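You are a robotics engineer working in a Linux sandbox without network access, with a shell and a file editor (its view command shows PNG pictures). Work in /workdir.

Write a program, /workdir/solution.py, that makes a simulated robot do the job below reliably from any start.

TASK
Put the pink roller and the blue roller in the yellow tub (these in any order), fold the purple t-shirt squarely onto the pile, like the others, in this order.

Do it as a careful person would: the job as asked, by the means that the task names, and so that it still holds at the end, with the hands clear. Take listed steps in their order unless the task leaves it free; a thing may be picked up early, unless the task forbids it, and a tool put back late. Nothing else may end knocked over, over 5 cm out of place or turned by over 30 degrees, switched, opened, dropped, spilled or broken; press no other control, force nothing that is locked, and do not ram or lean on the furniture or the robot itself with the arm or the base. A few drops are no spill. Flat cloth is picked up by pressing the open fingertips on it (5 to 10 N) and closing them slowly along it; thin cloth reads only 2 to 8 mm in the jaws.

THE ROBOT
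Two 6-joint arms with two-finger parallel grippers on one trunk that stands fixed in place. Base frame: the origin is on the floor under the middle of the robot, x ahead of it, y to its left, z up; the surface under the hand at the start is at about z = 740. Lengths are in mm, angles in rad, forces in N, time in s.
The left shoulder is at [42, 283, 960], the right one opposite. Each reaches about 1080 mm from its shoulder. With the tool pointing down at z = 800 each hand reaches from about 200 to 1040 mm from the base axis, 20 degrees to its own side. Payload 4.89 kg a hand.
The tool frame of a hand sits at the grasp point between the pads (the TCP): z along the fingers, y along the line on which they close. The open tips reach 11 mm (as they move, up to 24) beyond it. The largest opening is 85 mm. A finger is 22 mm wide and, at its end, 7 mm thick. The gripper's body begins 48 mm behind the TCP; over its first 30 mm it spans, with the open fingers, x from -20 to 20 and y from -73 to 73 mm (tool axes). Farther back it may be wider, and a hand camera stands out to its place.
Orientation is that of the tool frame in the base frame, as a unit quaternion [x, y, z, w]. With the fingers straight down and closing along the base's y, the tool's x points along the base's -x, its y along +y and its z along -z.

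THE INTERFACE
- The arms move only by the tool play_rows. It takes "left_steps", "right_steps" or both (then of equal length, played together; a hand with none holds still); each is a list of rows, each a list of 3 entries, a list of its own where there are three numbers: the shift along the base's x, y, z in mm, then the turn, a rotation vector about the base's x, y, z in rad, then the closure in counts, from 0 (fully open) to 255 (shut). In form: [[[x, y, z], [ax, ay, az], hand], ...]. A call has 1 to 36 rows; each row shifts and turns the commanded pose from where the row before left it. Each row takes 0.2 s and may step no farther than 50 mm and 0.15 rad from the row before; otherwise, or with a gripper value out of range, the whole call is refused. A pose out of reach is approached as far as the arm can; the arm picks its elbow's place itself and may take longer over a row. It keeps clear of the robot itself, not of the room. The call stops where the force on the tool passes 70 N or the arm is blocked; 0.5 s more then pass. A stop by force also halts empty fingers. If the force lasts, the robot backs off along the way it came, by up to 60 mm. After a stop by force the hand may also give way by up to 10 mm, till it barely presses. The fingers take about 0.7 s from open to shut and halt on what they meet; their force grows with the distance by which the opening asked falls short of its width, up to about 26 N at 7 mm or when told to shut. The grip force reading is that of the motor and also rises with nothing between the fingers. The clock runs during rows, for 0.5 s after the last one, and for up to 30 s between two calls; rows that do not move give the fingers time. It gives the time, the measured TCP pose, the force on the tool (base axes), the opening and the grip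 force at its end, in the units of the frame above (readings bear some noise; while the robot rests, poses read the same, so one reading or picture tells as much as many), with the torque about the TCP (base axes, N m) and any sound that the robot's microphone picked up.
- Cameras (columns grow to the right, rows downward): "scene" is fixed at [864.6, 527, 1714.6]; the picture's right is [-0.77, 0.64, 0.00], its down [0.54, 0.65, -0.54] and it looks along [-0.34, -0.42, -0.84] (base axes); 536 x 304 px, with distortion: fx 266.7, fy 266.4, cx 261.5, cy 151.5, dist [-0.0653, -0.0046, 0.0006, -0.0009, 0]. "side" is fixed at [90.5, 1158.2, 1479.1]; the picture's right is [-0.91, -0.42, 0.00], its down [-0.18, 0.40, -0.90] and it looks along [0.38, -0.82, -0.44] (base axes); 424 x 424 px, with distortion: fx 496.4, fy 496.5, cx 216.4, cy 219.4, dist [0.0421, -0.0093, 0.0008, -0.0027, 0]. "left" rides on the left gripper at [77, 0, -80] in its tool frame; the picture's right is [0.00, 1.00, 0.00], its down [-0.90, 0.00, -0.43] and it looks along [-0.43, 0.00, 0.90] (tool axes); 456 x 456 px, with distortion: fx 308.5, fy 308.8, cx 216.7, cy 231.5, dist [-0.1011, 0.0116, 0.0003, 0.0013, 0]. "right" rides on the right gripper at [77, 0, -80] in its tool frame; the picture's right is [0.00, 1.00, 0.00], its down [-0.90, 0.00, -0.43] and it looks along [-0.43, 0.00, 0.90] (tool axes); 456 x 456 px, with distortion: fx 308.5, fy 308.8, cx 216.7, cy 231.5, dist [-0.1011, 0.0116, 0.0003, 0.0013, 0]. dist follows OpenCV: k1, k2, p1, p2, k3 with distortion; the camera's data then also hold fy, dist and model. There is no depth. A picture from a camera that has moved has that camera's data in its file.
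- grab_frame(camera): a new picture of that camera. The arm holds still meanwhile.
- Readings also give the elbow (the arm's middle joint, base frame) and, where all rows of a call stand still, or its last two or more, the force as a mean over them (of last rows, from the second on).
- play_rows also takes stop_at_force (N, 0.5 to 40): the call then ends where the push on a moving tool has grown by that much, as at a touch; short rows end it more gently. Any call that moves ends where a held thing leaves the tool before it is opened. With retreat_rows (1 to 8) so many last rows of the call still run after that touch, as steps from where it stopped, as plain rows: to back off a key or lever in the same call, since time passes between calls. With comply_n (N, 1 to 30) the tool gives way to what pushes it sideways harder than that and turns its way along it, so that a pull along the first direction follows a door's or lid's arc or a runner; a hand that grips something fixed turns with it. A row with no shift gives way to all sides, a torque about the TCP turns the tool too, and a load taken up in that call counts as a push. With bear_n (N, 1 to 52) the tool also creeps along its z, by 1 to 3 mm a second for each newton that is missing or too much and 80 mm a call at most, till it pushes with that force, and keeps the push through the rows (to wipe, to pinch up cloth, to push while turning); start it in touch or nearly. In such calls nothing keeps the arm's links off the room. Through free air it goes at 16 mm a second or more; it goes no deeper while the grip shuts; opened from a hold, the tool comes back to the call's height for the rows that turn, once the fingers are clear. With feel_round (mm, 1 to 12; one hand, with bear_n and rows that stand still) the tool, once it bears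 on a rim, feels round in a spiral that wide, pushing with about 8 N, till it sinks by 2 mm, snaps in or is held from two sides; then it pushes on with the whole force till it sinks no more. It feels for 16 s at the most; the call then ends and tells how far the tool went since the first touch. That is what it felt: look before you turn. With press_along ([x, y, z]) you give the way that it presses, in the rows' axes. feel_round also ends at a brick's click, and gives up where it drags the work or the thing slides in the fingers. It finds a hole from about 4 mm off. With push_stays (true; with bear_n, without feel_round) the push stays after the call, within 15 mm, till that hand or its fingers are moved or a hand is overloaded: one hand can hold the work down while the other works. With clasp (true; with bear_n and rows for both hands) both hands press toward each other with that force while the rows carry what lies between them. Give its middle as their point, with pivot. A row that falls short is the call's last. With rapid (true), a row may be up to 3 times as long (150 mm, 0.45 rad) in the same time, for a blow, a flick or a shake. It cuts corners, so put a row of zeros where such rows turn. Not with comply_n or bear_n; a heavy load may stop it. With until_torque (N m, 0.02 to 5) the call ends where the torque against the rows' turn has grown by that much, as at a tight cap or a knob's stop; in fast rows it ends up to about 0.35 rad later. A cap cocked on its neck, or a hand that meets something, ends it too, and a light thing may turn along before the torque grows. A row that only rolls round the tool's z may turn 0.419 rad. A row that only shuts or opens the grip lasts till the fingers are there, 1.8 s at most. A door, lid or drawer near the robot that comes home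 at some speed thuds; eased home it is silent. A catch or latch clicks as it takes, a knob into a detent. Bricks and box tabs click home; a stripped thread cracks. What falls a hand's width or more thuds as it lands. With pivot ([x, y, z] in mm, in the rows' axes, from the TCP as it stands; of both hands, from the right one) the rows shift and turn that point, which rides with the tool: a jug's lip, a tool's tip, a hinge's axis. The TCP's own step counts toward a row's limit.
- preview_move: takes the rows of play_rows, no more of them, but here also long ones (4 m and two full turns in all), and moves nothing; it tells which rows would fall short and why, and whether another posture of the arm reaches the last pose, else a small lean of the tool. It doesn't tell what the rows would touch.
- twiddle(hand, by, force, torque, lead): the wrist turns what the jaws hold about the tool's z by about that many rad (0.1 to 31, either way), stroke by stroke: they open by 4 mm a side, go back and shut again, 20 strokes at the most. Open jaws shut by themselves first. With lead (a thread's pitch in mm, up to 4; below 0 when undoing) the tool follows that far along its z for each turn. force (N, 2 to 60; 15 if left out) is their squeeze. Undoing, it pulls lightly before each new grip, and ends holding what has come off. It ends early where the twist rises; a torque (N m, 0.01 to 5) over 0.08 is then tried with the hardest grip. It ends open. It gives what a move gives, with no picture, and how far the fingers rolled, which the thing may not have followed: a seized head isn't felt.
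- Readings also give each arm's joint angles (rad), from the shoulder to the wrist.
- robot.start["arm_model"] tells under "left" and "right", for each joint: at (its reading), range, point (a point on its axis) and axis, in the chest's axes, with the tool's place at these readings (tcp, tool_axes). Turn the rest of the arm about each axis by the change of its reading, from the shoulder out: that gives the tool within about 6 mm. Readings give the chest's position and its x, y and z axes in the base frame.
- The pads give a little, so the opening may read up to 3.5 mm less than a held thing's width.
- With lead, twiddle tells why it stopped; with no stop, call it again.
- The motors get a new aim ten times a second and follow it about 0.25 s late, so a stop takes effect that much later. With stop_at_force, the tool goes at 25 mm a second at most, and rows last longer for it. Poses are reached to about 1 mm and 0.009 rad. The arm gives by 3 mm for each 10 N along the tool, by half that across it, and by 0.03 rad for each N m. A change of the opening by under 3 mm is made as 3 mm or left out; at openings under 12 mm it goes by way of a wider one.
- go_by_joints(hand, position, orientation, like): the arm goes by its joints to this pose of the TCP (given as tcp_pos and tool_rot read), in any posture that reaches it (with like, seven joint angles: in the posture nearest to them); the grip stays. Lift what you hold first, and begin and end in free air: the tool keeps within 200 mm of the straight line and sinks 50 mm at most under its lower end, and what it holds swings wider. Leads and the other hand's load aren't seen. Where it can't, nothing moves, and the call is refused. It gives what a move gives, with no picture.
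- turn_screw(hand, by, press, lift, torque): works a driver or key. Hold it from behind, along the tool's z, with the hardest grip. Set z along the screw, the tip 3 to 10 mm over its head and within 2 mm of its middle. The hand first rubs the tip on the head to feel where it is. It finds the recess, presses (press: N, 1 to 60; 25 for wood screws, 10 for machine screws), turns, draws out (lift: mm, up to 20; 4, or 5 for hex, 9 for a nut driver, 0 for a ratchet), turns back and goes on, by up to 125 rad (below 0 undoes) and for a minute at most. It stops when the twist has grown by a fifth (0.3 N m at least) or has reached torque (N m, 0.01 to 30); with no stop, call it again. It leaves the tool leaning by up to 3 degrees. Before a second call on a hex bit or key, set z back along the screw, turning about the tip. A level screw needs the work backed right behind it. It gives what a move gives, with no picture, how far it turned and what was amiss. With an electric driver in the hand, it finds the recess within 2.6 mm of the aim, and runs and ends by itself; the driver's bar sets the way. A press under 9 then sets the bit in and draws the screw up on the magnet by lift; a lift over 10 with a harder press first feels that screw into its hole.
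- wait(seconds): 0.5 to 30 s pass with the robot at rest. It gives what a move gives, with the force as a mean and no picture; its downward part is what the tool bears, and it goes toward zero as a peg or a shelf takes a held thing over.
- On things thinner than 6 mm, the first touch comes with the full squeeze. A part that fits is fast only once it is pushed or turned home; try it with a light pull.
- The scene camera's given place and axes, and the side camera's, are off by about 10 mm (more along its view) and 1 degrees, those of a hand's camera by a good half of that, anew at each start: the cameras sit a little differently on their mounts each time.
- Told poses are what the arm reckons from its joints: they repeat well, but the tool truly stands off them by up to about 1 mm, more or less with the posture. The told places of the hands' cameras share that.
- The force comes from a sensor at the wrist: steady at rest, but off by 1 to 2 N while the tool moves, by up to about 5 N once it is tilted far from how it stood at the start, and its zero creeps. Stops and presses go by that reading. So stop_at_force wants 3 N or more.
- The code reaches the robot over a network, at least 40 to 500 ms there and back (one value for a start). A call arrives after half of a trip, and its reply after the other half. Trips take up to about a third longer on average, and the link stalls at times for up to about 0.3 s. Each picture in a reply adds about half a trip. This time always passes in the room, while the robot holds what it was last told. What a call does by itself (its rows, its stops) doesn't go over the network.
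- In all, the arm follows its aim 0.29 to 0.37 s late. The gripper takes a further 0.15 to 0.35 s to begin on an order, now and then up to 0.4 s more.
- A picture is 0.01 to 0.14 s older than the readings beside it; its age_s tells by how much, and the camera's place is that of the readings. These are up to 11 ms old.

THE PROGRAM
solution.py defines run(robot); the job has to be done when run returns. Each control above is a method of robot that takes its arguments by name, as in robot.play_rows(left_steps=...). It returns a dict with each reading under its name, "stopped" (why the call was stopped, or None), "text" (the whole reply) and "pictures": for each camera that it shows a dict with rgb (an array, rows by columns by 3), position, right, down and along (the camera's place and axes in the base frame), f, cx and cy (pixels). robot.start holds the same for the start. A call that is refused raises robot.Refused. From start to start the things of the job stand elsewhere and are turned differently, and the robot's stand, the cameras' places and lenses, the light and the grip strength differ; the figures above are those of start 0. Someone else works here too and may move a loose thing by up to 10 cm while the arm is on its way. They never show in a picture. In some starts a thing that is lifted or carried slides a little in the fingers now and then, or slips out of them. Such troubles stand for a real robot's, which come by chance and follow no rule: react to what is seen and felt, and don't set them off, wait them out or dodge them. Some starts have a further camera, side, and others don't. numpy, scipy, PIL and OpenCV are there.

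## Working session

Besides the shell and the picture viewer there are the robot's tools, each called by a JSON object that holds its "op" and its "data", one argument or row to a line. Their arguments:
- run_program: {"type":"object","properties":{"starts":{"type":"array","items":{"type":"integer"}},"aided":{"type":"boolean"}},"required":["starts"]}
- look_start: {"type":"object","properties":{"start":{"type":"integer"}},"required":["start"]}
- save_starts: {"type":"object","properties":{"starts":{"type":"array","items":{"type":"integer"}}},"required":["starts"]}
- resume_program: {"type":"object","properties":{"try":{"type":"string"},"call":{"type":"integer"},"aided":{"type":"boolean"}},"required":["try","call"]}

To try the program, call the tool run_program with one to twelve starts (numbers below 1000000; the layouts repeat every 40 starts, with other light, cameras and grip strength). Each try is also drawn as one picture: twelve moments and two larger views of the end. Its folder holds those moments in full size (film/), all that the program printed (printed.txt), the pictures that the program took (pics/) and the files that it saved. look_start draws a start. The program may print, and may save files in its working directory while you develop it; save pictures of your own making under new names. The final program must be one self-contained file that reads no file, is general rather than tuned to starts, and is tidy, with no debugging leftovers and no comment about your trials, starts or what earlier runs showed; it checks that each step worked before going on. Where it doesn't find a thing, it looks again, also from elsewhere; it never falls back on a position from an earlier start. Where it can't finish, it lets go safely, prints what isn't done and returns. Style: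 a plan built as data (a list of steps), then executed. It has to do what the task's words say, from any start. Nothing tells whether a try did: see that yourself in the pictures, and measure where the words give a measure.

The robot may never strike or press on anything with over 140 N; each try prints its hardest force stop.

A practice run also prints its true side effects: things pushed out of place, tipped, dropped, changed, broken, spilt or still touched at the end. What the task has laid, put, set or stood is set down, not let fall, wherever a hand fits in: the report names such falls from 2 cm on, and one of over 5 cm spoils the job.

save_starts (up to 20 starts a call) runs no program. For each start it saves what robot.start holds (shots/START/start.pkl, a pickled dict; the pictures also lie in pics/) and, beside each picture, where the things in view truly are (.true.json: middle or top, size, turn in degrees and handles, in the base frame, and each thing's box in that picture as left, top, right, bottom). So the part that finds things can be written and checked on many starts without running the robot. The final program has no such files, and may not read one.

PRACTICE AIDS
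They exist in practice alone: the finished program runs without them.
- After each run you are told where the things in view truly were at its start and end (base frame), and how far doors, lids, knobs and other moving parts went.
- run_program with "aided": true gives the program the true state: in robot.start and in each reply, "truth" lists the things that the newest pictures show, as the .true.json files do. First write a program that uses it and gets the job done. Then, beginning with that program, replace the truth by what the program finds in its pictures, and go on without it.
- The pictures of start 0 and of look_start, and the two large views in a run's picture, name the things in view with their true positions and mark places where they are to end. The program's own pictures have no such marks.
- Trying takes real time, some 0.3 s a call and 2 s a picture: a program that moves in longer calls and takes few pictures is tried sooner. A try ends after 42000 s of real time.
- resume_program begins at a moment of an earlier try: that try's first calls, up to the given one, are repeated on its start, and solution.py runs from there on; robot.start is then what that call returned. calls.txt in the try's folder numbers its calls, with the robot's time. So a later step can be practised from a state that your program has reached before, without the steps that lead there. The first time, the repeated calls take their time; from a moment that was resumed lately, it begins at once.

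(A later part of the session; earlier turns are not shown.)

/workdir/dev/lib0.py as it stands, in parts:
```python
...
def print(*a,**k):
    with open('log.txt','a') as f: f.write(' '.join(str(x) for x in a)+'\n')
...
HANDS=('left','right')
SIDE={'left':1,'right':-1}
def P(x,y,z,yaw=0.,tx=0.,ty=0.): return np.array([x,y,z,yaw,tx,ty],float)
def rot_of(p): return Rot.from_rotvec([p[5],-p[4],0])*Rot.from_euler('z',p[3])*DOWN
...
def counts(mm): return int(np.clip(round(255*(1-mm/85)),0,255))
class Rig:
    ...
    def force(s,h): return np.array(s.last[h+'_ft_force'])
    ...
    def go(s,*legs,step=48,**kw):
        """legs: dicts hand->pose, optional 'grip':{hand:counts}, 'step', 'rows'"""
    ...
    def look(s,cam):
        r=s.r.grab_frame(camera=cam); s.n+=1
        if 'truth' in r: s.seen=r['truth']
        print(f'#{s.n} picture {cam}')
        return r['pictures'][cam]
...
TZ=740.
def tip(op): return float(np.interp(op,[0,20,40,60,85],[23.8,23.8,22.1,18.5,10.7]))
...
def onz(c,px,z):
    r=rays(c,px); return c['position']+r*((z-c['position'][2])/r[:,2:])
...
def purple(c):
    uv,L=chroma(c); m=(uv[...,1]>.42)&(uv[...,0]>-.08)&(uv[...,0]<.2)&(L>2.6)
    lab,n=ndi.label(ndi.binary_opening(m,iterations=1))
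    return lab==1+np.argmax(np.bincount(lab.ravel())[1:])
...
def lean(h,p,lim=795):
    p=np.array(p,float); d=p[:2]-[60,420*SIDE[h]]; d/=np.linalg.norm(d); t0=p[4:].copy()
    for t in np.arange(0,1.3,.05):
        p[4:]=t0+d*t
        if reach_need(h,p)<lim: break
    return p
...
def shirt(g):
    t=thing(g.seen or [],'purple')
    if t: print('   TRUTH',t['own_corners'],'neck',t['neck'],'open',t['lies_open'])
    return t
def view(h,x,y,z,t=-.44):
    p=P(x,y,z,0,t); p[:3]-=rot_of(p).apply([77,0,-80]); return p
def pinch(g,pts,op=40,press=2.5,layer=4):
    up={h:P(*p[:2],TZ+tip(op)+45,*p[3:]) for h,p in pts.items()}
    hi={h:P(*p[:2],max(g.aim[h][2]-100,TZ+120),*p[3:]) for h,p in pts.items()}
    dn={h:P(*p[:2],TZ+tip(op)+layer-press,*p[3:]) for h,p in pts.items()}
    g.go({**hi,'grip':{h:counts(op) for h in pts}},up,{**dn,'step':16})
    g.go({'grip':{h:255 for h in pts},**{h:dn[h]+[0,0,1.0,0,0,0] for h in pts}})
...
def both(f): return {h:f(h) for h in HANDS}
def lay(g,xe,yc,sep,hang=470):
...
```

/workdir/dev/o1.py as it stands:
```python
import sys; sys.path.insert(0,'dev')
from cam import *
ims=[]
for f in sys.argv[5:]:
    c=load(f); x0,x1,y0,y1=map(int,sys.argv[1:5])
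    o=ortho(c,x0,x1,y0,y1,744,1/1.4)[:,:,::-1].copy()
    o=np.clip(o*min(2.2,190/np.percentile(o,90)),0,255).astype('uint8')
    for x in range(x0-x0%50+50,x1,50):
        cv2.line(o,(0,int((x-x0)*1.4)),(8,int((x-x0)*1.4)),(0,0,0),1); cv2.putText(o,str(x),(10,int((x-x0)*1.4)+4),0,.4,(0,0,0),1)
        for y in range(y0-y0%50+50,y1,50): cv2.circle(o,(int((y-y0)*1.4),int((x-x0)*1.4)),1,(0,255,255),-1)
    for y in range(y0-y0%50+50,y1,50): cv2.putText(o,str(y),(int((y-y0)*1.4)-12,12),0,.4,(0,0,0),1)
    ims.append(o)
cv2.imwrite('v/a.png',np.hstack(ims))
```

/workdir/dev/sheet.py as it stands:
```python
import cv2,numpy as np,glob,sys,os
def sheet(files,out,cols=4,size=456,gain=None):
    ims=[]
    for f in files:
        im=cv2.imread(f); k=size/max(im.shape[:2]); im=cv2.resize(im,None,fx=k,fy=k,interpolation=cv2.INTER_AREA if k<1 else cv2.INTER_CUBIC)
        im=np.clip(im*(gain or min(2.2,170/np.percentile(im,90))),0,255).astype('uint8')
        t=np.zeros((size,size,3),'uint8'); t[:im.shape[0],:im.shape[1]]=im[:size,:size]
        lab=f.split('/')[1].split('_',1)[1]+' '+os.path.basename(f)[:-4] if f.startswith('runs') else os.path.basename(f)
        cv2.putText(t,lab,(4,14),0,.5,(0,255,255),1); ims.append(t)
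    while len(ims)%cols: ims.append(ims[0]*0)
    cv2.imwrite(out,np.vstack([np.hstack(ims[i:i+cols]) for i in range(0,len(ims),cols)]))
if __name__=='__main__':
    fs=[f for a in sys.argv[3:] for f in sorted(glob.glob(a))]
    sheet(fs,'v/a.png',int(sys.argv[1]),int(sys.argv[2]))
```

View /workdir/v/a.png

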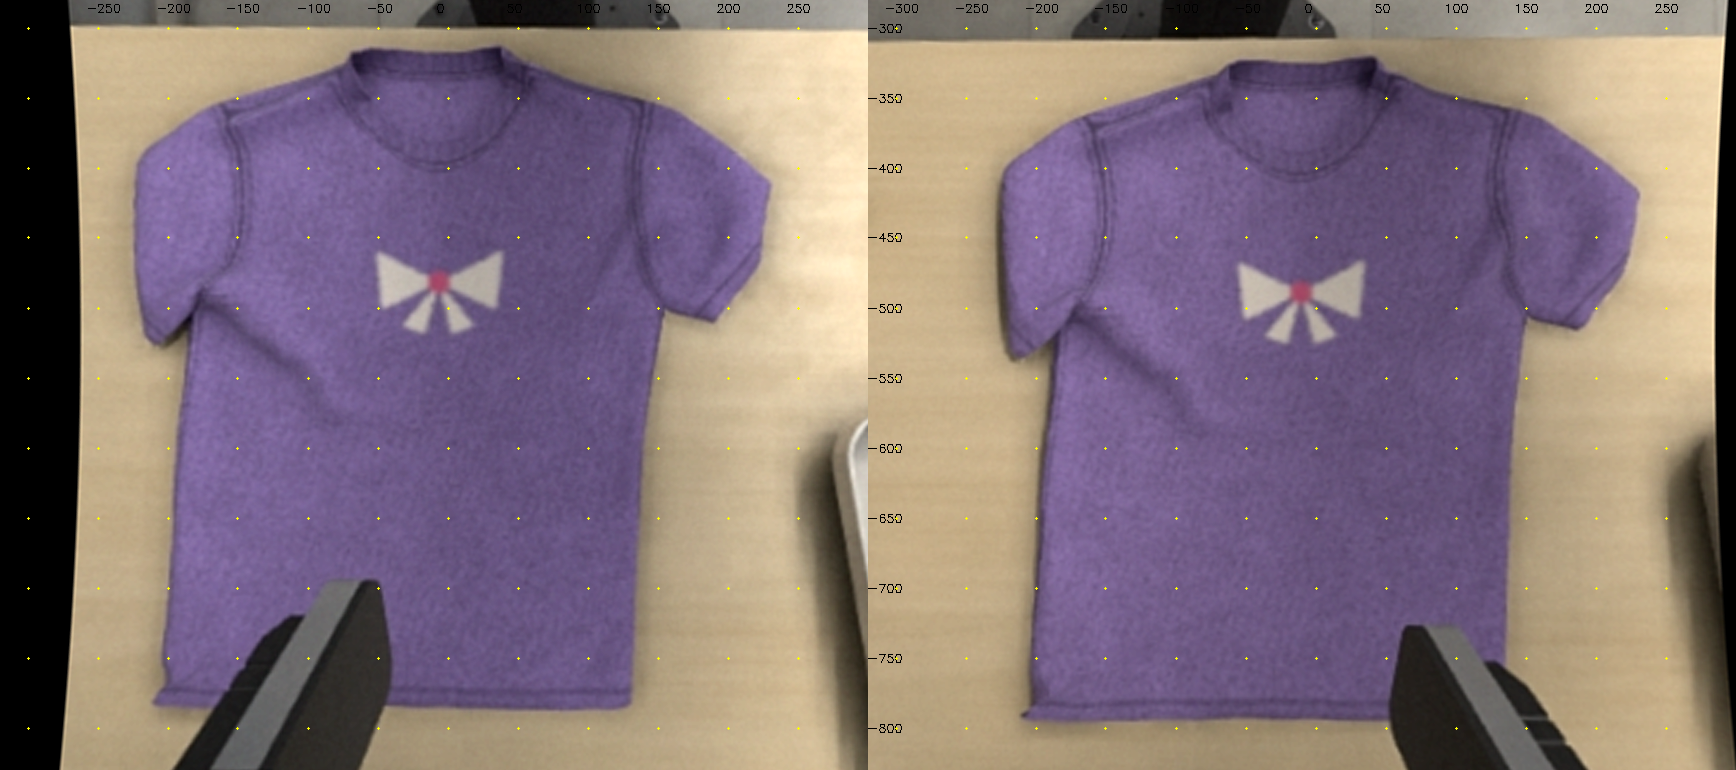

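```bash
cd /workdir && cat > dev/e4.py <<'E'
def snap(g,x,y,hands=HANDS):
    g.go({h:g.aim[h]+[0,0,70,0,0,0] for h in HANDS},both(lambda h:lean(h,view(h,x,y+SIDE[h]*130,1260,-.4)))|{'grip':both(lambda h:0)})
    cs=[g.look(h) for h in hands]; shirt(g); return cs
def pts(c): return onz(c,np.argwhere(purple(c))[:,::-1],744)[:,:2]
def arc(g,ends,heights,n=8,op=30,flick=None):
    a={h:g.aim[h].copy() for h in ends}; legs=[]
    for k in range(1,n+1):
        t=np.pi*k/n; s=(1-np.cos(t))/2
        legs.append({h:a[h]+(ends[h]-a[h])*s+[0,0,heights[h]*np.sin(t),0,0,0] for h in ends})
    g.go(*legs)
    d={h:(ends[h]-a[h])[:2]/np.linalg.norm((ends[h]-a[h])[:2]) for h in ends}
    g.go({'grip':{h:counts(op) for h in ends}},{h:ends[h]+[*(25*d[h]),25,0,0,0] for h in ends},{h:ends[h]+[*(25*d[h]),90,0,0,0] for h in ends})
def run(robot):
    g=Rig(robot)
    xe,yc=300,30
    pinch(g,{'left':P(432,238,0,-1.1),'right':P(607,15,0,1.9)})
    t=lay(g,xe+10,yc,283)
    Q=pts(g.look('left')); hem=sorted(np.array(t['own_corners'][:2],float),key=lambda p:p[1]); top=Q[Q[:,0]<xe+130]
    xh=(hem[0][0]+hem[1][0])/2
    def edge(x,s):
        q=Q[abs(Q[:,0]-x)<6]; return q[np.argmax(s*q[:,1]),1]
    xs=xe+125; yb=(edge(xe+260,1)+edge(xe+260,-1))/2; yh=(hem[0][1]+hem[1][1])/2; yn=t['neck'][1]
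    print('mid',yn,yb,yh,'sleeves',edge(xs,-1),edge(xs,1))
    # right side, two hands
    es=edge(xs,-1); eh=hem[0][1]
    pinch(g,{'left':P(xs,es+8,0),'right':P(xh-16,eh+8,0)})
    g.look('side')
    arc(g,{'left':P(xs,2*(yn-107)-(es+20),775),'right':P(xh-16,2*(yh-107)-(eh+20),775)},{'left':80,'right':30})
    snap(g,xe+260,yc)
    # left side, one hand
    es=edge(xs,1); eh=hem[1][1]
    pinch(g,{'left':P(xs,es-8,0)})
    arc(g,{'left':P(xs,2*(yn+107)-(es-20),779)},{'left':80})
    g.look('right')
    pinch(g,{'left':P(xh-16,eh-8,0)})
    arc(g,{'left':P(xh-16,2*(yh+107)-(eh-20),775)},{'left':30},6)
    snap(g,xe+260,yc)
    # end fold
    x0=xe+10+38
    pinch(g,both(lambda h:P(x0+16,yn+SIDE[h]*85,0,-SIDE[h]*np.pi/2)),op=50,layer=6)
    g.look('side')
    arc(g,both(lambda h:P(xh-45,yh+SIDE[h]*85,785,-SIDE[h]*np.pi/2)),both(lambda h:110),12)
    c=snap(g,xe+330,yc)
    Q=pts(c[1]); xf=np.percentile(Q[:,0],.5); ym=np.median(Q[:,1]); print('fold',xf,ym)
    pinch(g,{'right':P(xf+12,ym,0,np.pi/2)},op=55,layer=9)
    g.go({'right':P(xf+60,ym,880,np.pi/2)},{'right':P(xf+200,ym,1060,np.pi/2)})
    g.look('side'); g.look('left')
    px,py=678,-481
    g.go({'right':P(px+135,py,1040,np.pi/2,0,-.15)},step=35)
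    g.look('side'); g.look('scene')
    g.go({'right':P(px+110,py,1000,np.pi/2,0,-.15)},{'right':P(px-122+22,py,781+35,np.pi/2,0,-.15),'step':30})
    g.look('side')
    g.go({'grip':{'right':counts(45)}},{'right':g.aim['right']+[-20,0,40,0,0,0]},{'right':view('right',px,py+40,1150,-.4),'grip':{'right':0}})
    g.look('right'); g.look('side'); shirt(g)
    print('real',time.time()-g.t0)
E
cat dev/lib0.py dev/e4.py > solution.py
```

```text
(no output)
```

{"op": "resume_program", "data": {
  "try": "007_start3",
  "call": 33,
  "aided": true
}}

```text
start 3: the program ran to its end; ended at 179 s after 51 calls; force stops 0; side effects: none; picture: runs/010_start3/film.png
truly, at the start (base frame, mm): pink roller middle [458.0, -119.0, 756.0], turned -16.0 degrees; roller tub top [417.0, -435.0, 744.0], turned -129.0 degrees; blue roller middle [539.0, -253.0, 756.0], turned 13.0 degrees; purple pyjama t-shirt middle [688.0, 423.0, 770.0], its own corners (two of the hem, then the upper outer ends) [[790.0, 379.0, 746.0], [641.0, 326.0, 746.0], [676.0, 362.0, 759.0], [757.0, 467.0, 745.0]], the middle of its top edge [609.0, 428.0, 745.0], 22% lying open; white laundry basket middle [691.0, 404.0, 770.0], turned 10.0 degrees; folded pink t-shirt middle [678.0, -481.0, 771.0], turned -89.0 degrees; folded green t-shirt middle [686.0, -476.0, 750.0], turned -91.0 degrees; yellow tub middle [417.0, -435.0, 765.0], turned -129.0 degrees; white globe bulb middle [618.0, 664.0, 777.0], turned 90.0 degrees; white globe bulb middle [698.0, 664.0, 777.0], turned 90.0 degrees; white globe bulb middle [538.0, 664.0, 777.0], turned 90.0 degrees
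truly, at the end (base frame, mm): pink roller middle [439.0, -413.0, 760.0], turned 51.0 degrees; roller tub top [417.0, -435.0, 744.0], turned -129.0 degrees; blue roller middle [400.0, -454.0, 761.0], turned 51.0 degrees; purple pyjama t-shirt middle [699.0, -486.0, 797.0], its own corners (two of the hem, then the upper outer ends) [[798.0, -489.0, 781.0], [794.0, -448.0, 782.0], [789.0, -352.0, 747.0], [761.0, -523.0, 782.0]], the middle of its top edge [783.0, -503.0, 802.0], 28% lying open; folded pink t-shirt middle [678.0, -481.0, 771.0], turned -89.0 degrees; folded green t-shirt middle [686.0, -476.0, 750.0], turned -91.0 degrees; yellow tub middle [417.0, -435.0, 765.0], turned -129.0 degrees
```

```bash
cd /workdir && cut -c1-200 runs/010_start3/log.txt; ls runs/010_start3/pics | grep png | tr '\n' ' '; python3 dev/sheet.py 5 380 'runs/010_start3/pics/*.png'
```

```text
#1 t=86.6 rows=24 real=7 l:[432.1 237.8 764.2] F[-1.3 -0.2  5.2] o=41.1 r:[606.5  15.5 764.5] F[-0.4 -0.1  5.8] o=40.7  
#2 t=88.0 rows=1 real=14 l:[431.6 237.6 766.1] F[-0.9 -0.4  5.8] o=2.2 r:[606.   15.5 766.5] F[-1.4 -0.1  5.3] o=2.2  
#3 t=91.5 rows=13 real=27 l:[ 690.1  159.5 1259.7] F[-0.3  0.1 -0.8] o=2.2 r:[ 687.9  -99.6 1259.8] F[-0.3 -0.1 -0.6] o=2.2  
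#4 t=93.6 rows=1 real=15 l:[ 689.9  184.1 1258.8] F[-0.2 -1.5 -0.4] o=2.2 r:[ 688.7 -123.6 1260. ] F[-0.3  2.8 -0.6] o=2.2 {'stop_at_force': 3} stopped in row 1 (right hand): the force on the tool cha
#5 picture side
   TRUTH [[658.0, -161.0, 807.0], [664.0, 140.0, 811.0], [727.0, 257.0, 1159.0], [648.0, -172.0, 1130.0]] neck [713.0, 23.0, 1256.0] open 0.12
#6 t=99.2 rows=20 real=40 l:[381.5 183.9 775.5] F[-0.3 -1.4  0.2] o=2.2 r:[ 380.5 -123.8  775.2] F[0.4 1.4 0.7] o=1.9  
#7 t=104.5 rows=16 real=13 l:[ 631.2  159.5 1156. ] F[-0.2 -0.4  0. ] o=84.7 r:[ 630.7 -100.4 1156. ] F[-1.  -0.3  0.2] o=85.1  
#8 picture left
#9 picture right
   TRUTH [[798.0, -173.0, 744.0], [796.0, 159.0, 742.0], [436.0, 280.0, 743.0], [451.0, -149.0, 741.0]] neck [329.0, 20.0, 751.0] open 0.91
#10 picture left
mid 20.0 20.10845062811589 -7.0 sleeves -180.98480719071665 281.2588802771032
#11 t=109.1 rows=18 real=6 l:[ 426.  -173.9  765.3] F[-0.6 -0.7  4.1] o=40.3 r:[ 781.6 -165.1  765.3] F[-1.5 -0.6  5.2] o=40.0  
#12 t=110.5 rows=1 real=12 l:[ 426.2 -173.8  767.1] F[0.6 1.  5. ] o=4.1 r:[ 781.9 -164.2  766.9] F[-0.4  1.4  6.4] o=3.0  
#13 picture side
#14 t=113.0 rows=8 real=26 l:[426.1 -13.6 775.8] F[ 0.2 -0.5  1.1] o=3.7 r:[781.6 -75.  775.5] F[-0.9  0.3  2.7] o=3.0  
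#15 t=115.9 rows=4 real=17 l:[426.9  10.6 864.9] F[-0.4 -0.3  0.1] o=29.6 r:[783.  -50.4 864. ] F[-0.8  0.1 -0.4] o=30.0  
#16 t=119.2 rows=9 real=2 l:[ 601.2  159.1 1155.9] F[-0.5  0.   0.5] o=85.1 r:[ 600.6  -99.9 1156. ] F[ 0.  -0.5  0. ] o=85.1  
#17 picture left
#18 picture right
   TRUTH [[801.0, -65.0, 759.0], [798.0, 153.0, 742.0], [436.0, 276.0, 744.0], [427.0, -38.0, 756.0]] neck [330.0, 15.0, 745.0] open 0.73
#19 t=122.8 rows=14 real=5 l:[427.2 272.2 764.4] F[-0.7  0.   5.7] o=39.6  
#20 t=124.3 rows=1 real=11 l:[427.4 271.8 765.8] F[-0.1 -1.3  4.9] o=0.0  
#21 t=127.1 rows=11 real=10 l:[426.4  -8.5 779.1] F[-0.1 -0.3  1.1] o=0.0  
#22 t=129.0 rows=4 real=13 l:[427.1 -33.1 869.4] F[ 0.4 -0.4  0. ] o=30.0  
#23 picture right
#24 t=132.5 rows=14 real=5 l:[783.2 150.6 764.8] F[ 0.3 -0.1  2.2] o=40.0  
#25 t=134.0 rows=1 real=11 l:[783.5 150.2 766.5] F[-0.6 -0.9  3.9] o=3.0  
#26 t=135.8 rows=6 real=16 l:[782.9  60.  776.1] F[-0.2  0.3  1. ] o=3.0  
#27 t=137.7 rows=4 real=10 l:[783.   35.5 865.3] F[-0.4 -0.1  0. ] o=30.0  
#28 t=140.1 rows=9 real=4 l:[ 600.8  159.6 1157. ] F[-0.8 -0.6  0.8] o=85.1 r:[ 600.8  -99.5 1156.2] F[-1.2  0.3  0.7] o=85.1  
#29 picture left
#30 picture right
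   TRUTH [[804.0, -55.0, 758.0], [794.0, 59.0, 751.0], [464.0, 274.0, 744.0], [429.0, -35.0, 755.0]] neck [333.0, 30.0, 745.0] open 0.65
#31 t=145.4 rows=22 real=7 l:[366.8 104.5 764.3] F[ 0.1 -0.1  0.4] o=50.3 r:[365.6 -64.5 764.9] F[-1.   0.5  3.1] o=50.3  
#32 t=148.0 rows=1 real=23 l:[366.8 104.3 766.7] F[0.2 0.2 3.4] o=5.2 r:[366.4 -63.7 767.7] F[0.9 0.5 7.9] o=6.3  
#33 picture side
#34 t=152.6 rows=15 real=40 l:[754.5  78.1 785.5] F[-0.3 -0.5  1. ] o=5.2 r:[754.1 -90.9 784.6] F[-1.3  0.6  1.3] o=3.7  
#35 t=154.7 rows=4 real=15 l:[779.8  76.7 875. ] F[ 0.   0.  -0.1] o=30.0 r:[779.3 -92.7 874.3] F[-0.7  0.2 -0.7] o=29.6  
#36 t=158.5 rows=15 real=9 l:[ 672.8  159.  1156.7] F[-1.  -0.1  0.2] o=84.7 r:[ 671.9  -99.1 1156.3] F[-1.6 -0.7  0.3] o=84.7  
#37 picture left
#38 picture right
   TRUTH [[786.0, -64.0, 757.0], [777.0, 55.0, 751.0], [609.0, 161.0, 754.0], [675.0, -78.0, 757.0]] neck [754.0, 0.0, 786.0] open 0.31
fold 581.0341280484407 22.705475503379674
#39 t=163.6 rows=21 real=8 r:[595.4  23.5 765.9] F[-0.2  0.2  1.4] o=54.8  
#40 t=165.5 rows=1 real=20 r:[595.6  23.6 769. ] F[0.4 0.6 5.1] o=5.9  
#41 t=167.8 rows=8 real=21 r:[ 782.7   22.6 1061.1] F[-1.2  0.6 -1.2] o=5.9  
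#42 picture side
#43 picture left
#44 t=171.6 rows=15 real=23 r:[ 815.3 -480.5 1040.5] F[-0.7  0.6 -0.9] o=5.9  
#45 picture side
#46 picture scene
#47 t=174.7 rows=11 real=27 r:[ 580.1 -481.   817.6] F[ 0.4 -0.4  0.7] o=5.9  
#48 picture side
#49 t=179.2 rows=15 real=17 r:[ 719.7 -440.5 1046.5] F[-1.6  0.1  0.8] o=84.7  
#50 picture right
#51 picture side
   TRUTH [[798.0, -489.0, 781.0], [794.0, -448.0, 782.0], [789.0, -352.0, 747.0], [761.0, -523.0, 782.0]] neck [783.0, -503.0, 802.0] open 0.28
real 486.9301929473877
047_right.png 054_side.png 059_left.png 060_right.png 061_left.png 065_side.png 070_left.png 071_right.png 077_right.png 084_left.png 085_right.png 089_side.png 094_left.png 095_right.png 100_side.png 101_left.png 103_side.png 104_scene.png 106_side.png 108_right.png 109_side.png 
```

View /workdir/v/a.png

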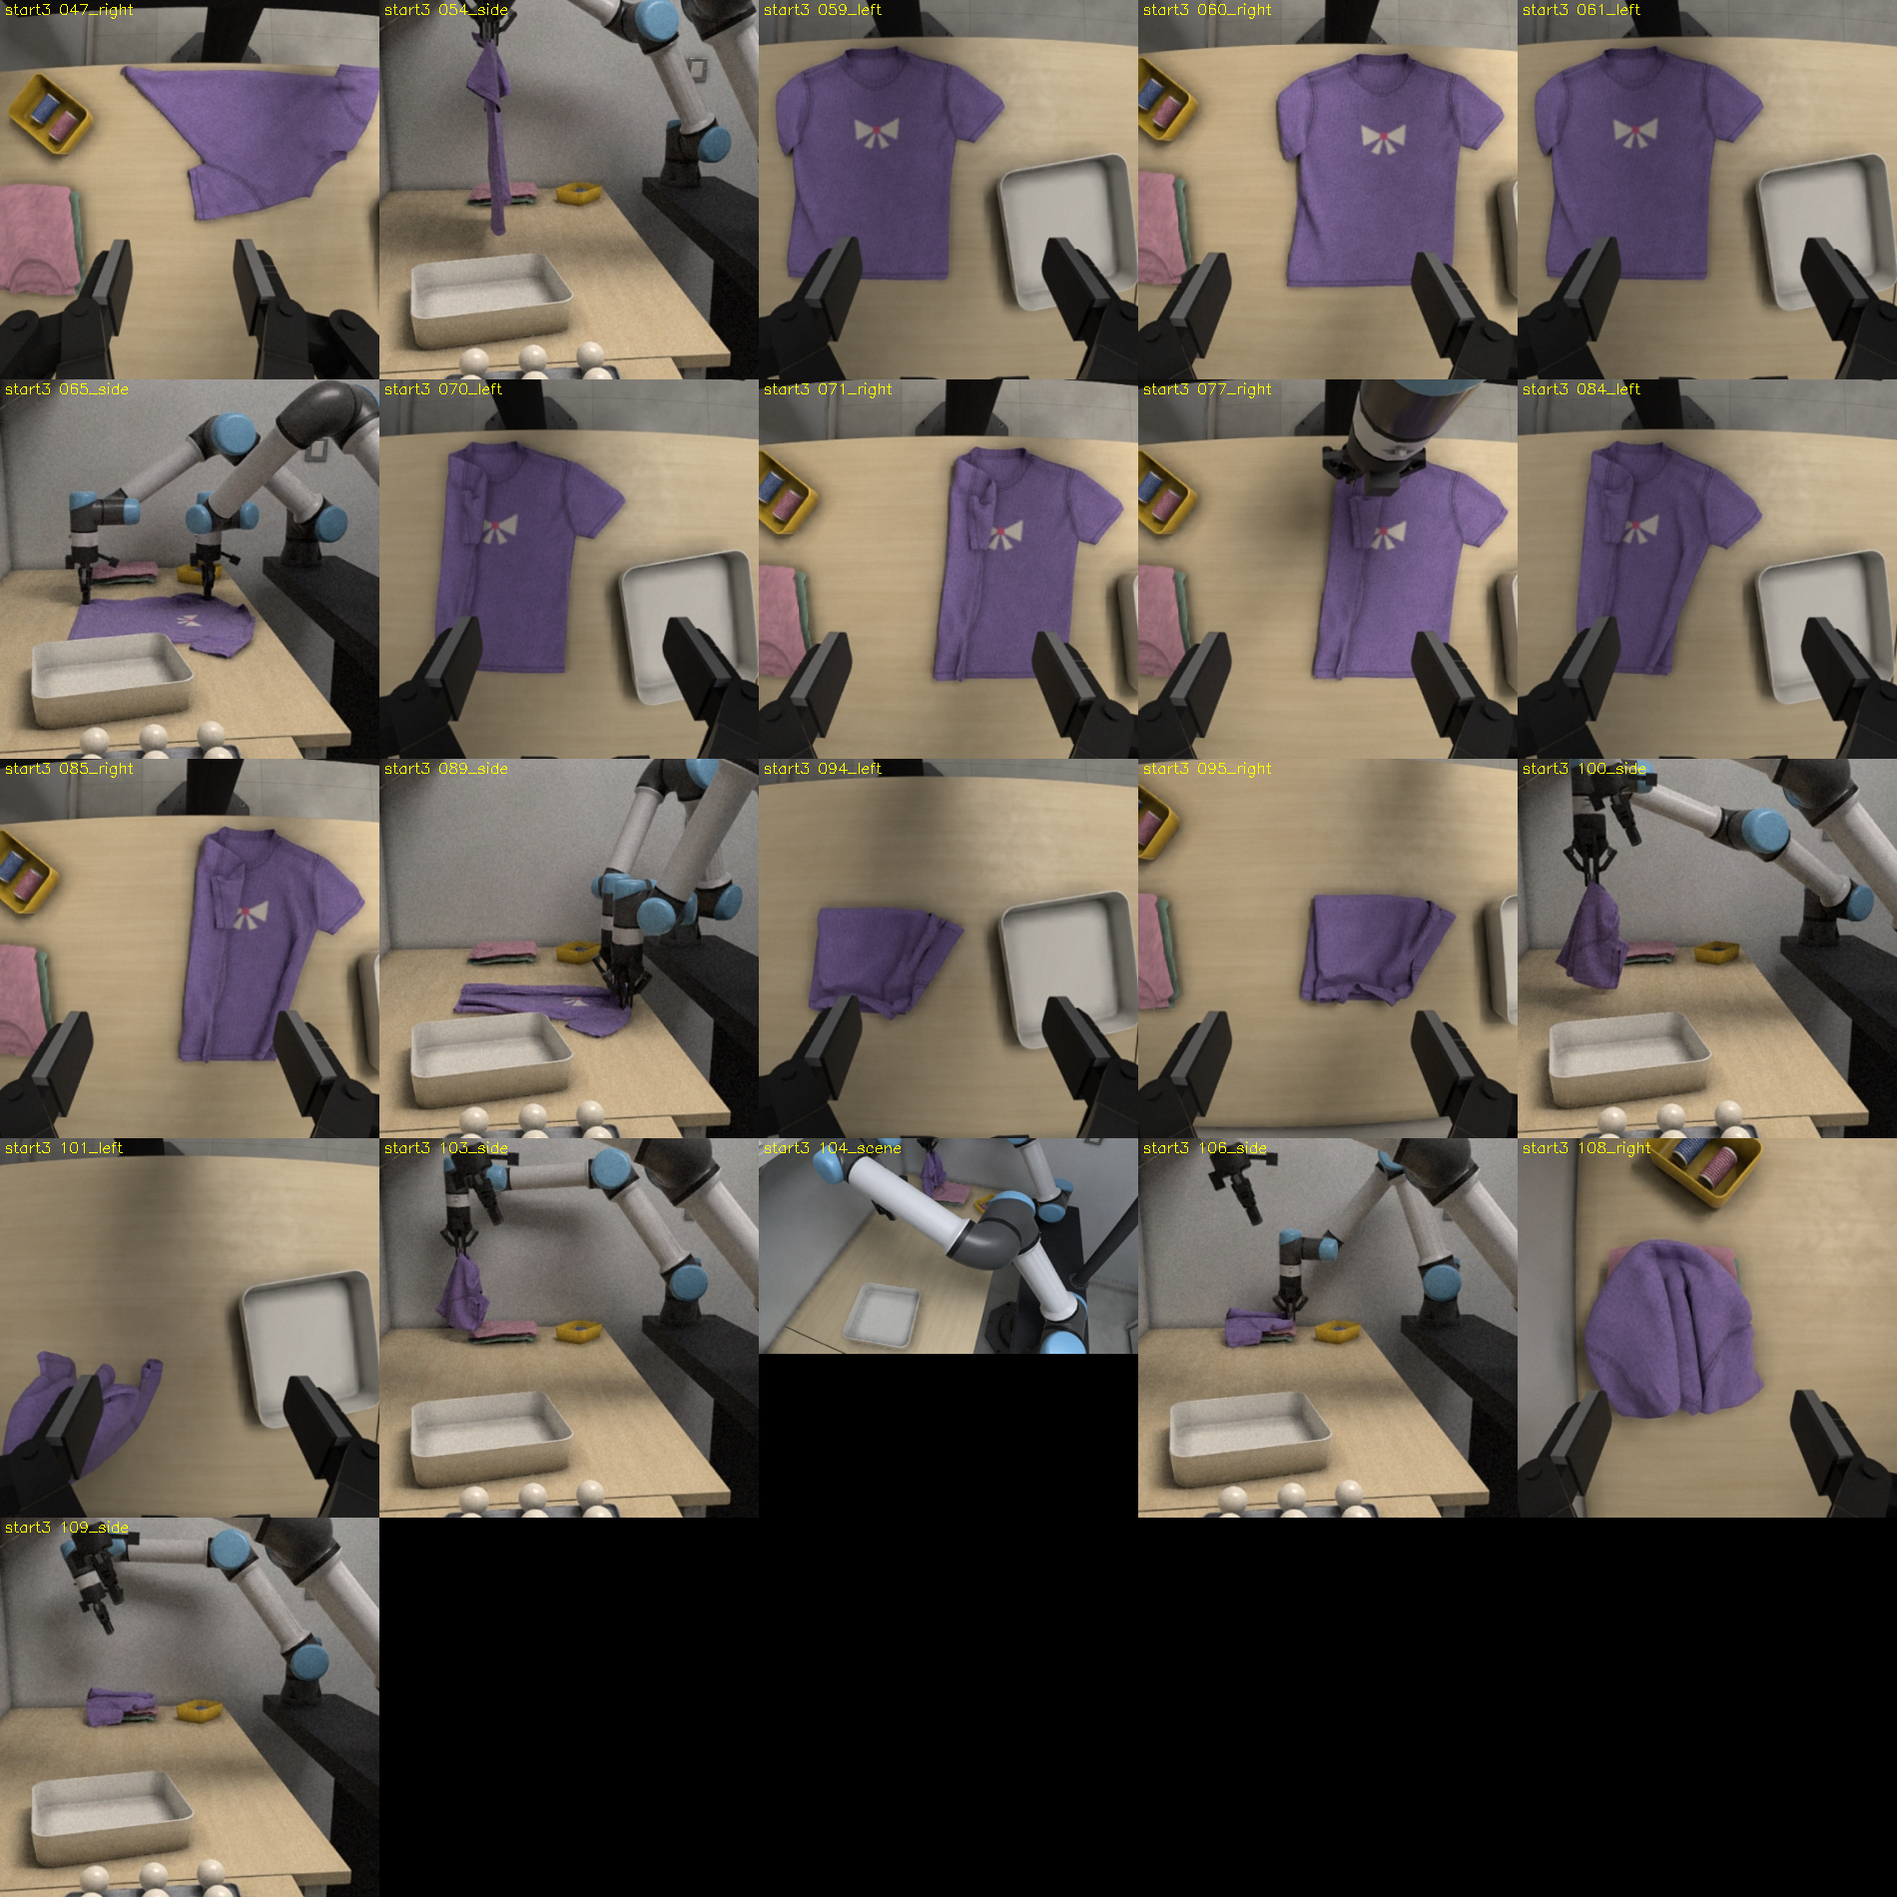

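```bash
cd /workdir && python3 dev/o1.py 290 850 -190 290 runs/010_start3/pics/059_left runs/010_start3/pics/071_right runs/010_start3/pics/095_right
```

```text
(no output)
```

View /workdir/v/a.png

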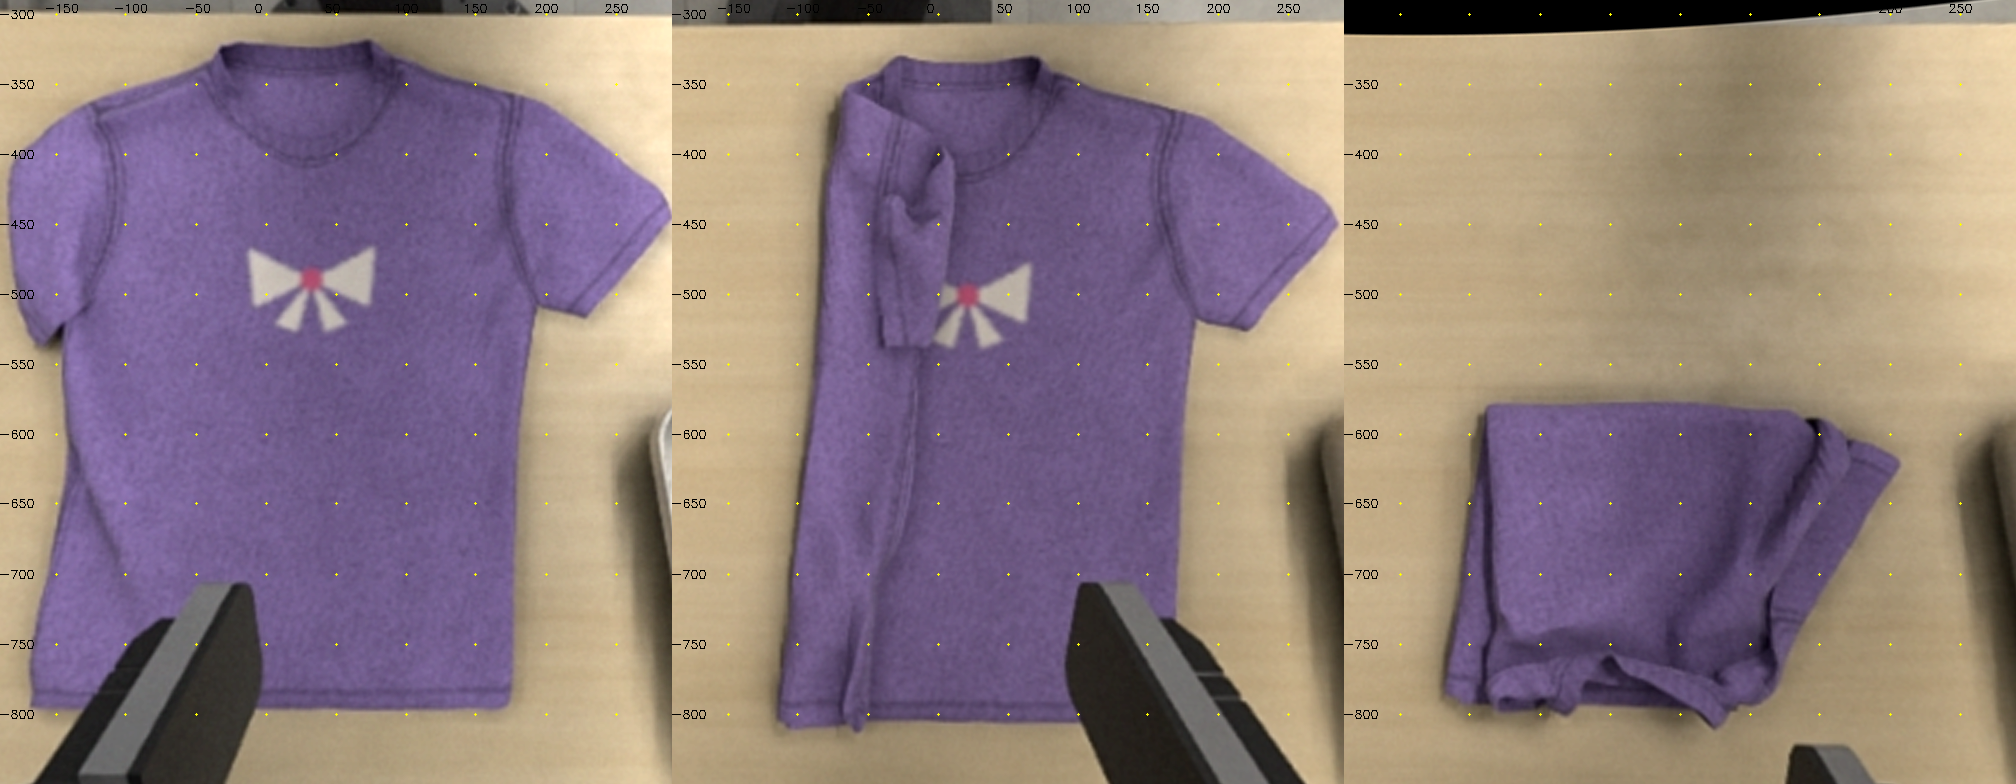

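```bash
cd /workdir && sed -n 40,46p runs/010_start3/calls.txt && cat >> dev/lib0.py <<'E'

def snap(g,x,y,hands=HANDS):
    g.go({h:g.aim[h]+[0,0,50,0,0,0] for h in HANDS},both(lambda h:lean(h,view(h,x,y+SIDE[h]*130,1260,-.4)))|{'grip':both(lambda h:0)})
    cs=[g.look(h) for h in hands]; shirt(g); return cs
def pts(c,z=744): return onz(c,np.argwhere(purple(c))[:,::-1],z)[:,:2]
def T(x,y,z,yaw=0.,tx=0.,ty=0.):
    "pose whose shut fingertips are at x,y,z"
    p=P(x,y,z,yaw,tx,ty); p[:3]-=23.8*rot_of(p).apply([0,0,1]); return p
def pinch2(g,pts,op=40,force=6.,base=TZ):
    up={h:P(*p[:2],base+tip(op)+45,*p[3:]) for h,p in pts.items()}
    hi={h:P(*p[:2],max(g.aim[h][2]-100,base+120),*p[3:]) for h,p in pts.items()}
    dn={h:P(*p[:2],base+tip(op)+2,*p[3:]) for h,p in pts.items()}
    g.go({**hi,'grip':{h:counts(op) for h in pts}},up,{**dn,'step':16})
    dn={h:dn[h]-[0,0,np.clip((force-g.force(h)[2])*.3,-3,3),0,0,0] for h in pts}
    g.go(dn,{'grip':{h:255 for h in pts},**{h:dn[h]+[0,0,1.0,0,0,0] for h in pts}})
def turn_over(g,ends,heights,n=8,tilt=.6,op=25,sweep=30):
    "ends: hand->(x,y,z) of the fingertips"
    a={h:g.aim[h][:3]-[0,0,23.8] for h in ends}; legs=[]
    d={h:(ends[h]-a[h])[:2]/np.linalg.norm((ends[h]-a[h])[:2]) for h in ends}
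    for k in range(1,n+1):
        t=np.pi*k/n; s=(1-np.cos(t))/2
        legs.append({h:T(*(a[h]+(ends[h]-a[h])*s+[0,0,heights[h]*np.sin(t)]),g.aim[h][3],*(-d[h]*tilt*k/n)) for h in ends})
    g.go(*legs); e=legs[-1]
    g.go({'grip':{h:counts(op) for h in ends},**{h:e[h]+[0,0,op/2*np.sin(tilt),0,0,0] for h in ends}},{h:e[h]+[*(sweep*d[h]),op/2*np.sin(tilt)+5,0,0,0] for h in ends},{h:e[h]+[*((sweep+10)*d[h]),70,0,0,0] for h in ends})
E
cat > dev/e5.py <<'E'
def run(robot):
    g=Rig(robot); A=np.array
    xe,yc=300,20
    yn,yh,xh=23,-2,797
    pinch2(g,{'left':P(425,-181+10,0),'right':P(xh-16,-170+10,0)})
    turn_over(g,{'left':A([425,2*(yn-4-112)+181-22,754.]),'right':A([xh-16,2*(yh-110)+170-22,751.])},{'left':70,'right':28})
    c=snap(g,xe+260,yc,['left'])[0]
    Q=pts(c); e=Q[np.argmax(Q[:,1])]; q=Q[abs(Q[:,0]-(xh-16))<8]; eh=q[:,1].max(); print(e,eh)
    eh=163
    pinch2(g,{'right':P(e[0],e[1]-24,0),'left':P(xh-16,eh-10,0)})
    turn_over(g,{'right':A([e[0],2*(yn-4+112)-e[1]+36,758.]),'left':A([xh-16,2*(yh+110)-eh+22,751.])},{'right':80,'left':28})
    snap(g,xe+260,yc)
    pinch2(g,both(lambda h:P(362,yn+SIDE[h]*85,0,-SIDE[h]*np.pi/2)),op=50)
    turn_over(g,both(lambda h:A([xh-38,yh+SIDE[h]*85,760.])),both(lambda h:110),12,tilt=.55,sweep=45)
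    snap(g,xe+330,yc)
    print('real',time.time()-g.t0)
E
cat dev/lib0.py dev/e5.py > solution.py
```

```text
40 104.5 s play_rows
41 104.5 s grab_frame
42 104.6 s grab_frame
43 104.7 s grab_frame
44 109.1 s play_rows
45 110.5 s play_rows
46 110.6 s grab_frame
```

{"op": "resume_program", "data": {
  "try": "010_start3",
  "call": 42,
  "aided": true
}}

```text
start 3: the program ran to its end; ended at 146 s after 20 calls; force stops 0; side effects: none; picture: runs/011_start3/film.png
truly, at the start (base frame, mm): pink roller middle [458.0, -119.0, 756.0], turned -16.0 degrees; roller tub top [417.0, -435.0, 744.0], turned -129.0 degrees; blue roller middle [539.0, -253.0, 756.0], turned 13.0 degrees; purple pyjama t-shirt middle [688.0, 423.0, 770.0], its own corners (two of the hem, then the upper outer ends) [[790.0, 379.0, 746.0], [641.0, 326.0, 746.0], [676.0, 362.0, 759.0], [757.0, 467.0, 745.0]], the middle of its top edge [609.0, 428.0, 745.0], 22% lying open; white laundry basket middle [691.0, 404.0, 770.0], turned 10.0 degrees; folded pink t-shirt middle [678.0, -481.0, 771.0], turned -89.0 degrees; folded green t-shirt middle [686.0, -476.0, 750.0], turned -91.0 degrees; yellow tub middle [417.0, -435.0, 765.0], turned -129.0 degrees; white globe bulb middle [618.0, 664.0, 777.0], turned 90.0 degrees; white globe bulb middle [698.0, 664.0, 777.0], turned 90.0 degrees; white globe bulb middle [538.0, 664.0, 777.0], turned 90.0 degrees
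truly, at the end (base frame, mm): blue roller middle [400.0, -454.0, 761.0], turned 51.0 degrees; purple pyjama t-shirt middle [681.0, 14.0, 751.0], its own corners (two of the hem, then the upper outer ends) [[804.0, -49.0, 754.0], [785.0, 155.0, 742.0], [617.0, 72.0, 751.0], [669.0, -78.0, 755.0]], the middle of its top edge [811.0, -17.0, 747.0], 35% lying open; white laundry basket middle [691.0, 404.0, 770.0], turned 10.0 degrees; folded green t-shirt middle [686.0, -476.0, 750.0], turned -91.0 degrees; folded pink t-shirt middle [678.0, -481.0, 771.0], turned -89.0 degrees
```

```bash
cd /workdir && cut -c1-200 runs/011_start3/log.txt; ls runs/011_start3/pics | grep png | tr '\n' ' '; python3 dev/o1.py 290 860 -190 290 $(ls runs/011_start3/pics/*left.png | tail -3 | sed 's/.png//')
```

```text
#1 t=108.9 rows=18 real=6 l:[ 424.9 -171.2  765.5] F[-0.4 -0.1  2. ] o=40.3 r:[ 781.2 -159.6  764.7] F[-1.8 -0.8  4.9] o=40.7  
#2 t=110.6 rows=2 real=14 l:[ 425.3 -171.1  766.5] F[0.4 0.8 5.4] o=4.1 r:[ 781.2 -159.2  767. ] F[-0.3  1.4  4.8] o=3.3  
#3 t=113.7 rows=8 real=30 l:[425.7 -14.2 774.3] F[0.4 0.3 1.7] o=4.1 r:[782.2 -62.5 769.6] F[ 0.4 -1.7  0.8] o=3.3  
#4 t=115.1 rows=4 real=10 l:[426.1  25.9 844.2] F[0.1 0.8 1.2] o=25.2 r:[781.5 -22.6 839.9] F[-0.1 -1.5 -0.4] o=25.2  
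#5 t=118.6 rows=10 real=3 l:[ 599.7  149.2 1156.6] F[-0.8 -0.6  0.2] o=85.1 r:[ 600.3 -108.4 1156. ] F[-0.4  0.3  0.6] o=85.1  
#6 picture left
   TRUTH [[802.0, -62.0, 758.0], [799.0, 150.0, 742.0], [437.0, 275.0, 744.0], [453.0, -35.0, 760.0]] neck [330.0, 14.0, 747.0] open 0.73
[446.5 282.5] 160.2668923675306
#7 t=122.0 rows=18 real=2 l:[ 781.2  151.7 1056.8] F[-0.3  0.2  0.3] o=40.0 r:[ 452.1  247.3 1058.9] F[-0.9  0.7  0.2] o=39.6  
    ['right hand out of reach, approached as far as the arm can: row 9 (row 9: the arm would meet the other arm; short by 13.0 mm and 0.017 rad)']
#8 t=123.7 rows=2 real=1 l:[ 781.   151.9 1055.9] F[0.2 0.  0. ] o=0.0 r:[ 452.2  247.3 1058.8] F[-0.7 -0.6  0. ] o=0.0  
#9 t=124.7 rows=10 real=1 l:[ 780.9  145.5 1062. ] F[-0.4 -3.1 -1.2] o=0.0 r:[ 452.6  236.1 1081.4] F[-0.3 -1.9  0.3] o=0.0  stopped in row 3 (left hand): the arm was blocked (arm near the other 
    ['right hand out of reach, approached as far as the arm can: row 2 (row 2: the arm would meet the other arm; short by 11.0 mm and 0.017 rad)', 'stops so far: 1']
#10 t=128.4 rows=11 real=8 l:[780.5  24.9 841.6] F[-0.8 -0.5 -1. ] o=24.8 r:[445.9 -34.2 845.7] F[-0.9  1.6 -0.6] o=24.8  
    ['stops so far: 1']
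#11 t=131.1 rows=10 real=2 l:[ 598.5  154.1 1157.9] F[ 0.  -0.5  0.5] o=85.1 r:[ 598.8 -106.7 1154.2] F[-1.4  0.8  0.2] o=84.7  
    ['stops so far: 1']
#12 picture left
#13 picture right
   TRUTH [[802.0, -62.0, 758.0], [799.0, 150.0, 742.0], [437.0, 275.0, 744.0], [447.0, -48.0, 764.0]] neck [330.0, 14.0, 747.0] open 0.73
#14 t=136.3 rows=22 real=9 l:[361.3 112.5 763.6] F[ 0.2 -0.2  1.3] o=50.0 r:[362.8 -58.1 764.2] F[ 0.3 -1.2 12.1] o=51.1  
    ['stops so far: 1']
#15 t=138.3 rows=2 real=24 l:[362.2 112.2 766.3] F[ 0.  -0.2  9.4] o=4.4 r:[362.8 -57.8 768.5] F[ 1.4  1.2 13.1] o=6.3  
    ['stops so far: 1']
#16 t=143.0 rows=16 real=53 l:[769.6  86.3 782.3] F[-0.7 -1.2  0.5] o=4.1 r:[770.5 -84.5 778.4] F[-1.5  0.7  2.8] o=4.1  
    ['stops so far: 1']
#17 t=144.2 rows=4 real=10 l:[775.6  86.9 789.5] F[-0.9 -0.5  0.5] o=24.8 r:[783.2 -85.4 786. ] F[-0.5  0.4  1.2] o=25.2  
    ['left hand out of reach, approached as far as the arm can: row 2 (row 2: joint 3 at its end (1 is at the shoulder); short by 39.0 mm and 0.0 rad)', 'right hand out of reach, approached as far as 
#18 t=145.3 rows=14 real=7 l:[773.6  87.4 821.9] F[-0.9 -0.1  0.7] o=24.8 r:[781.2 -86.4 819.2] F[-1.2  0.7  0.4] o=25.2  
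    ['left hand out of reach, approached as far as the arm can: row 2 (row 2: joint 3 at its end (1 is at the shoulder); short by 17.0 mm and 0.0 rad)', 'right hand out of reach, approached as far as 
#19 picture left
#20 picture right
   TRUTH [[804.0, -49.0, 754.0], [785.0, 155.0, 742.0], [617.0, 72.0, 750.0], [669.0, -78.0, 755.0]] neck [811.0, -17.0, 747.0] open 0.35
real 182.76111602783203
061_right.png 069_left.png 076_left.png 077_right.png 085_left.png 086_right.png 
```

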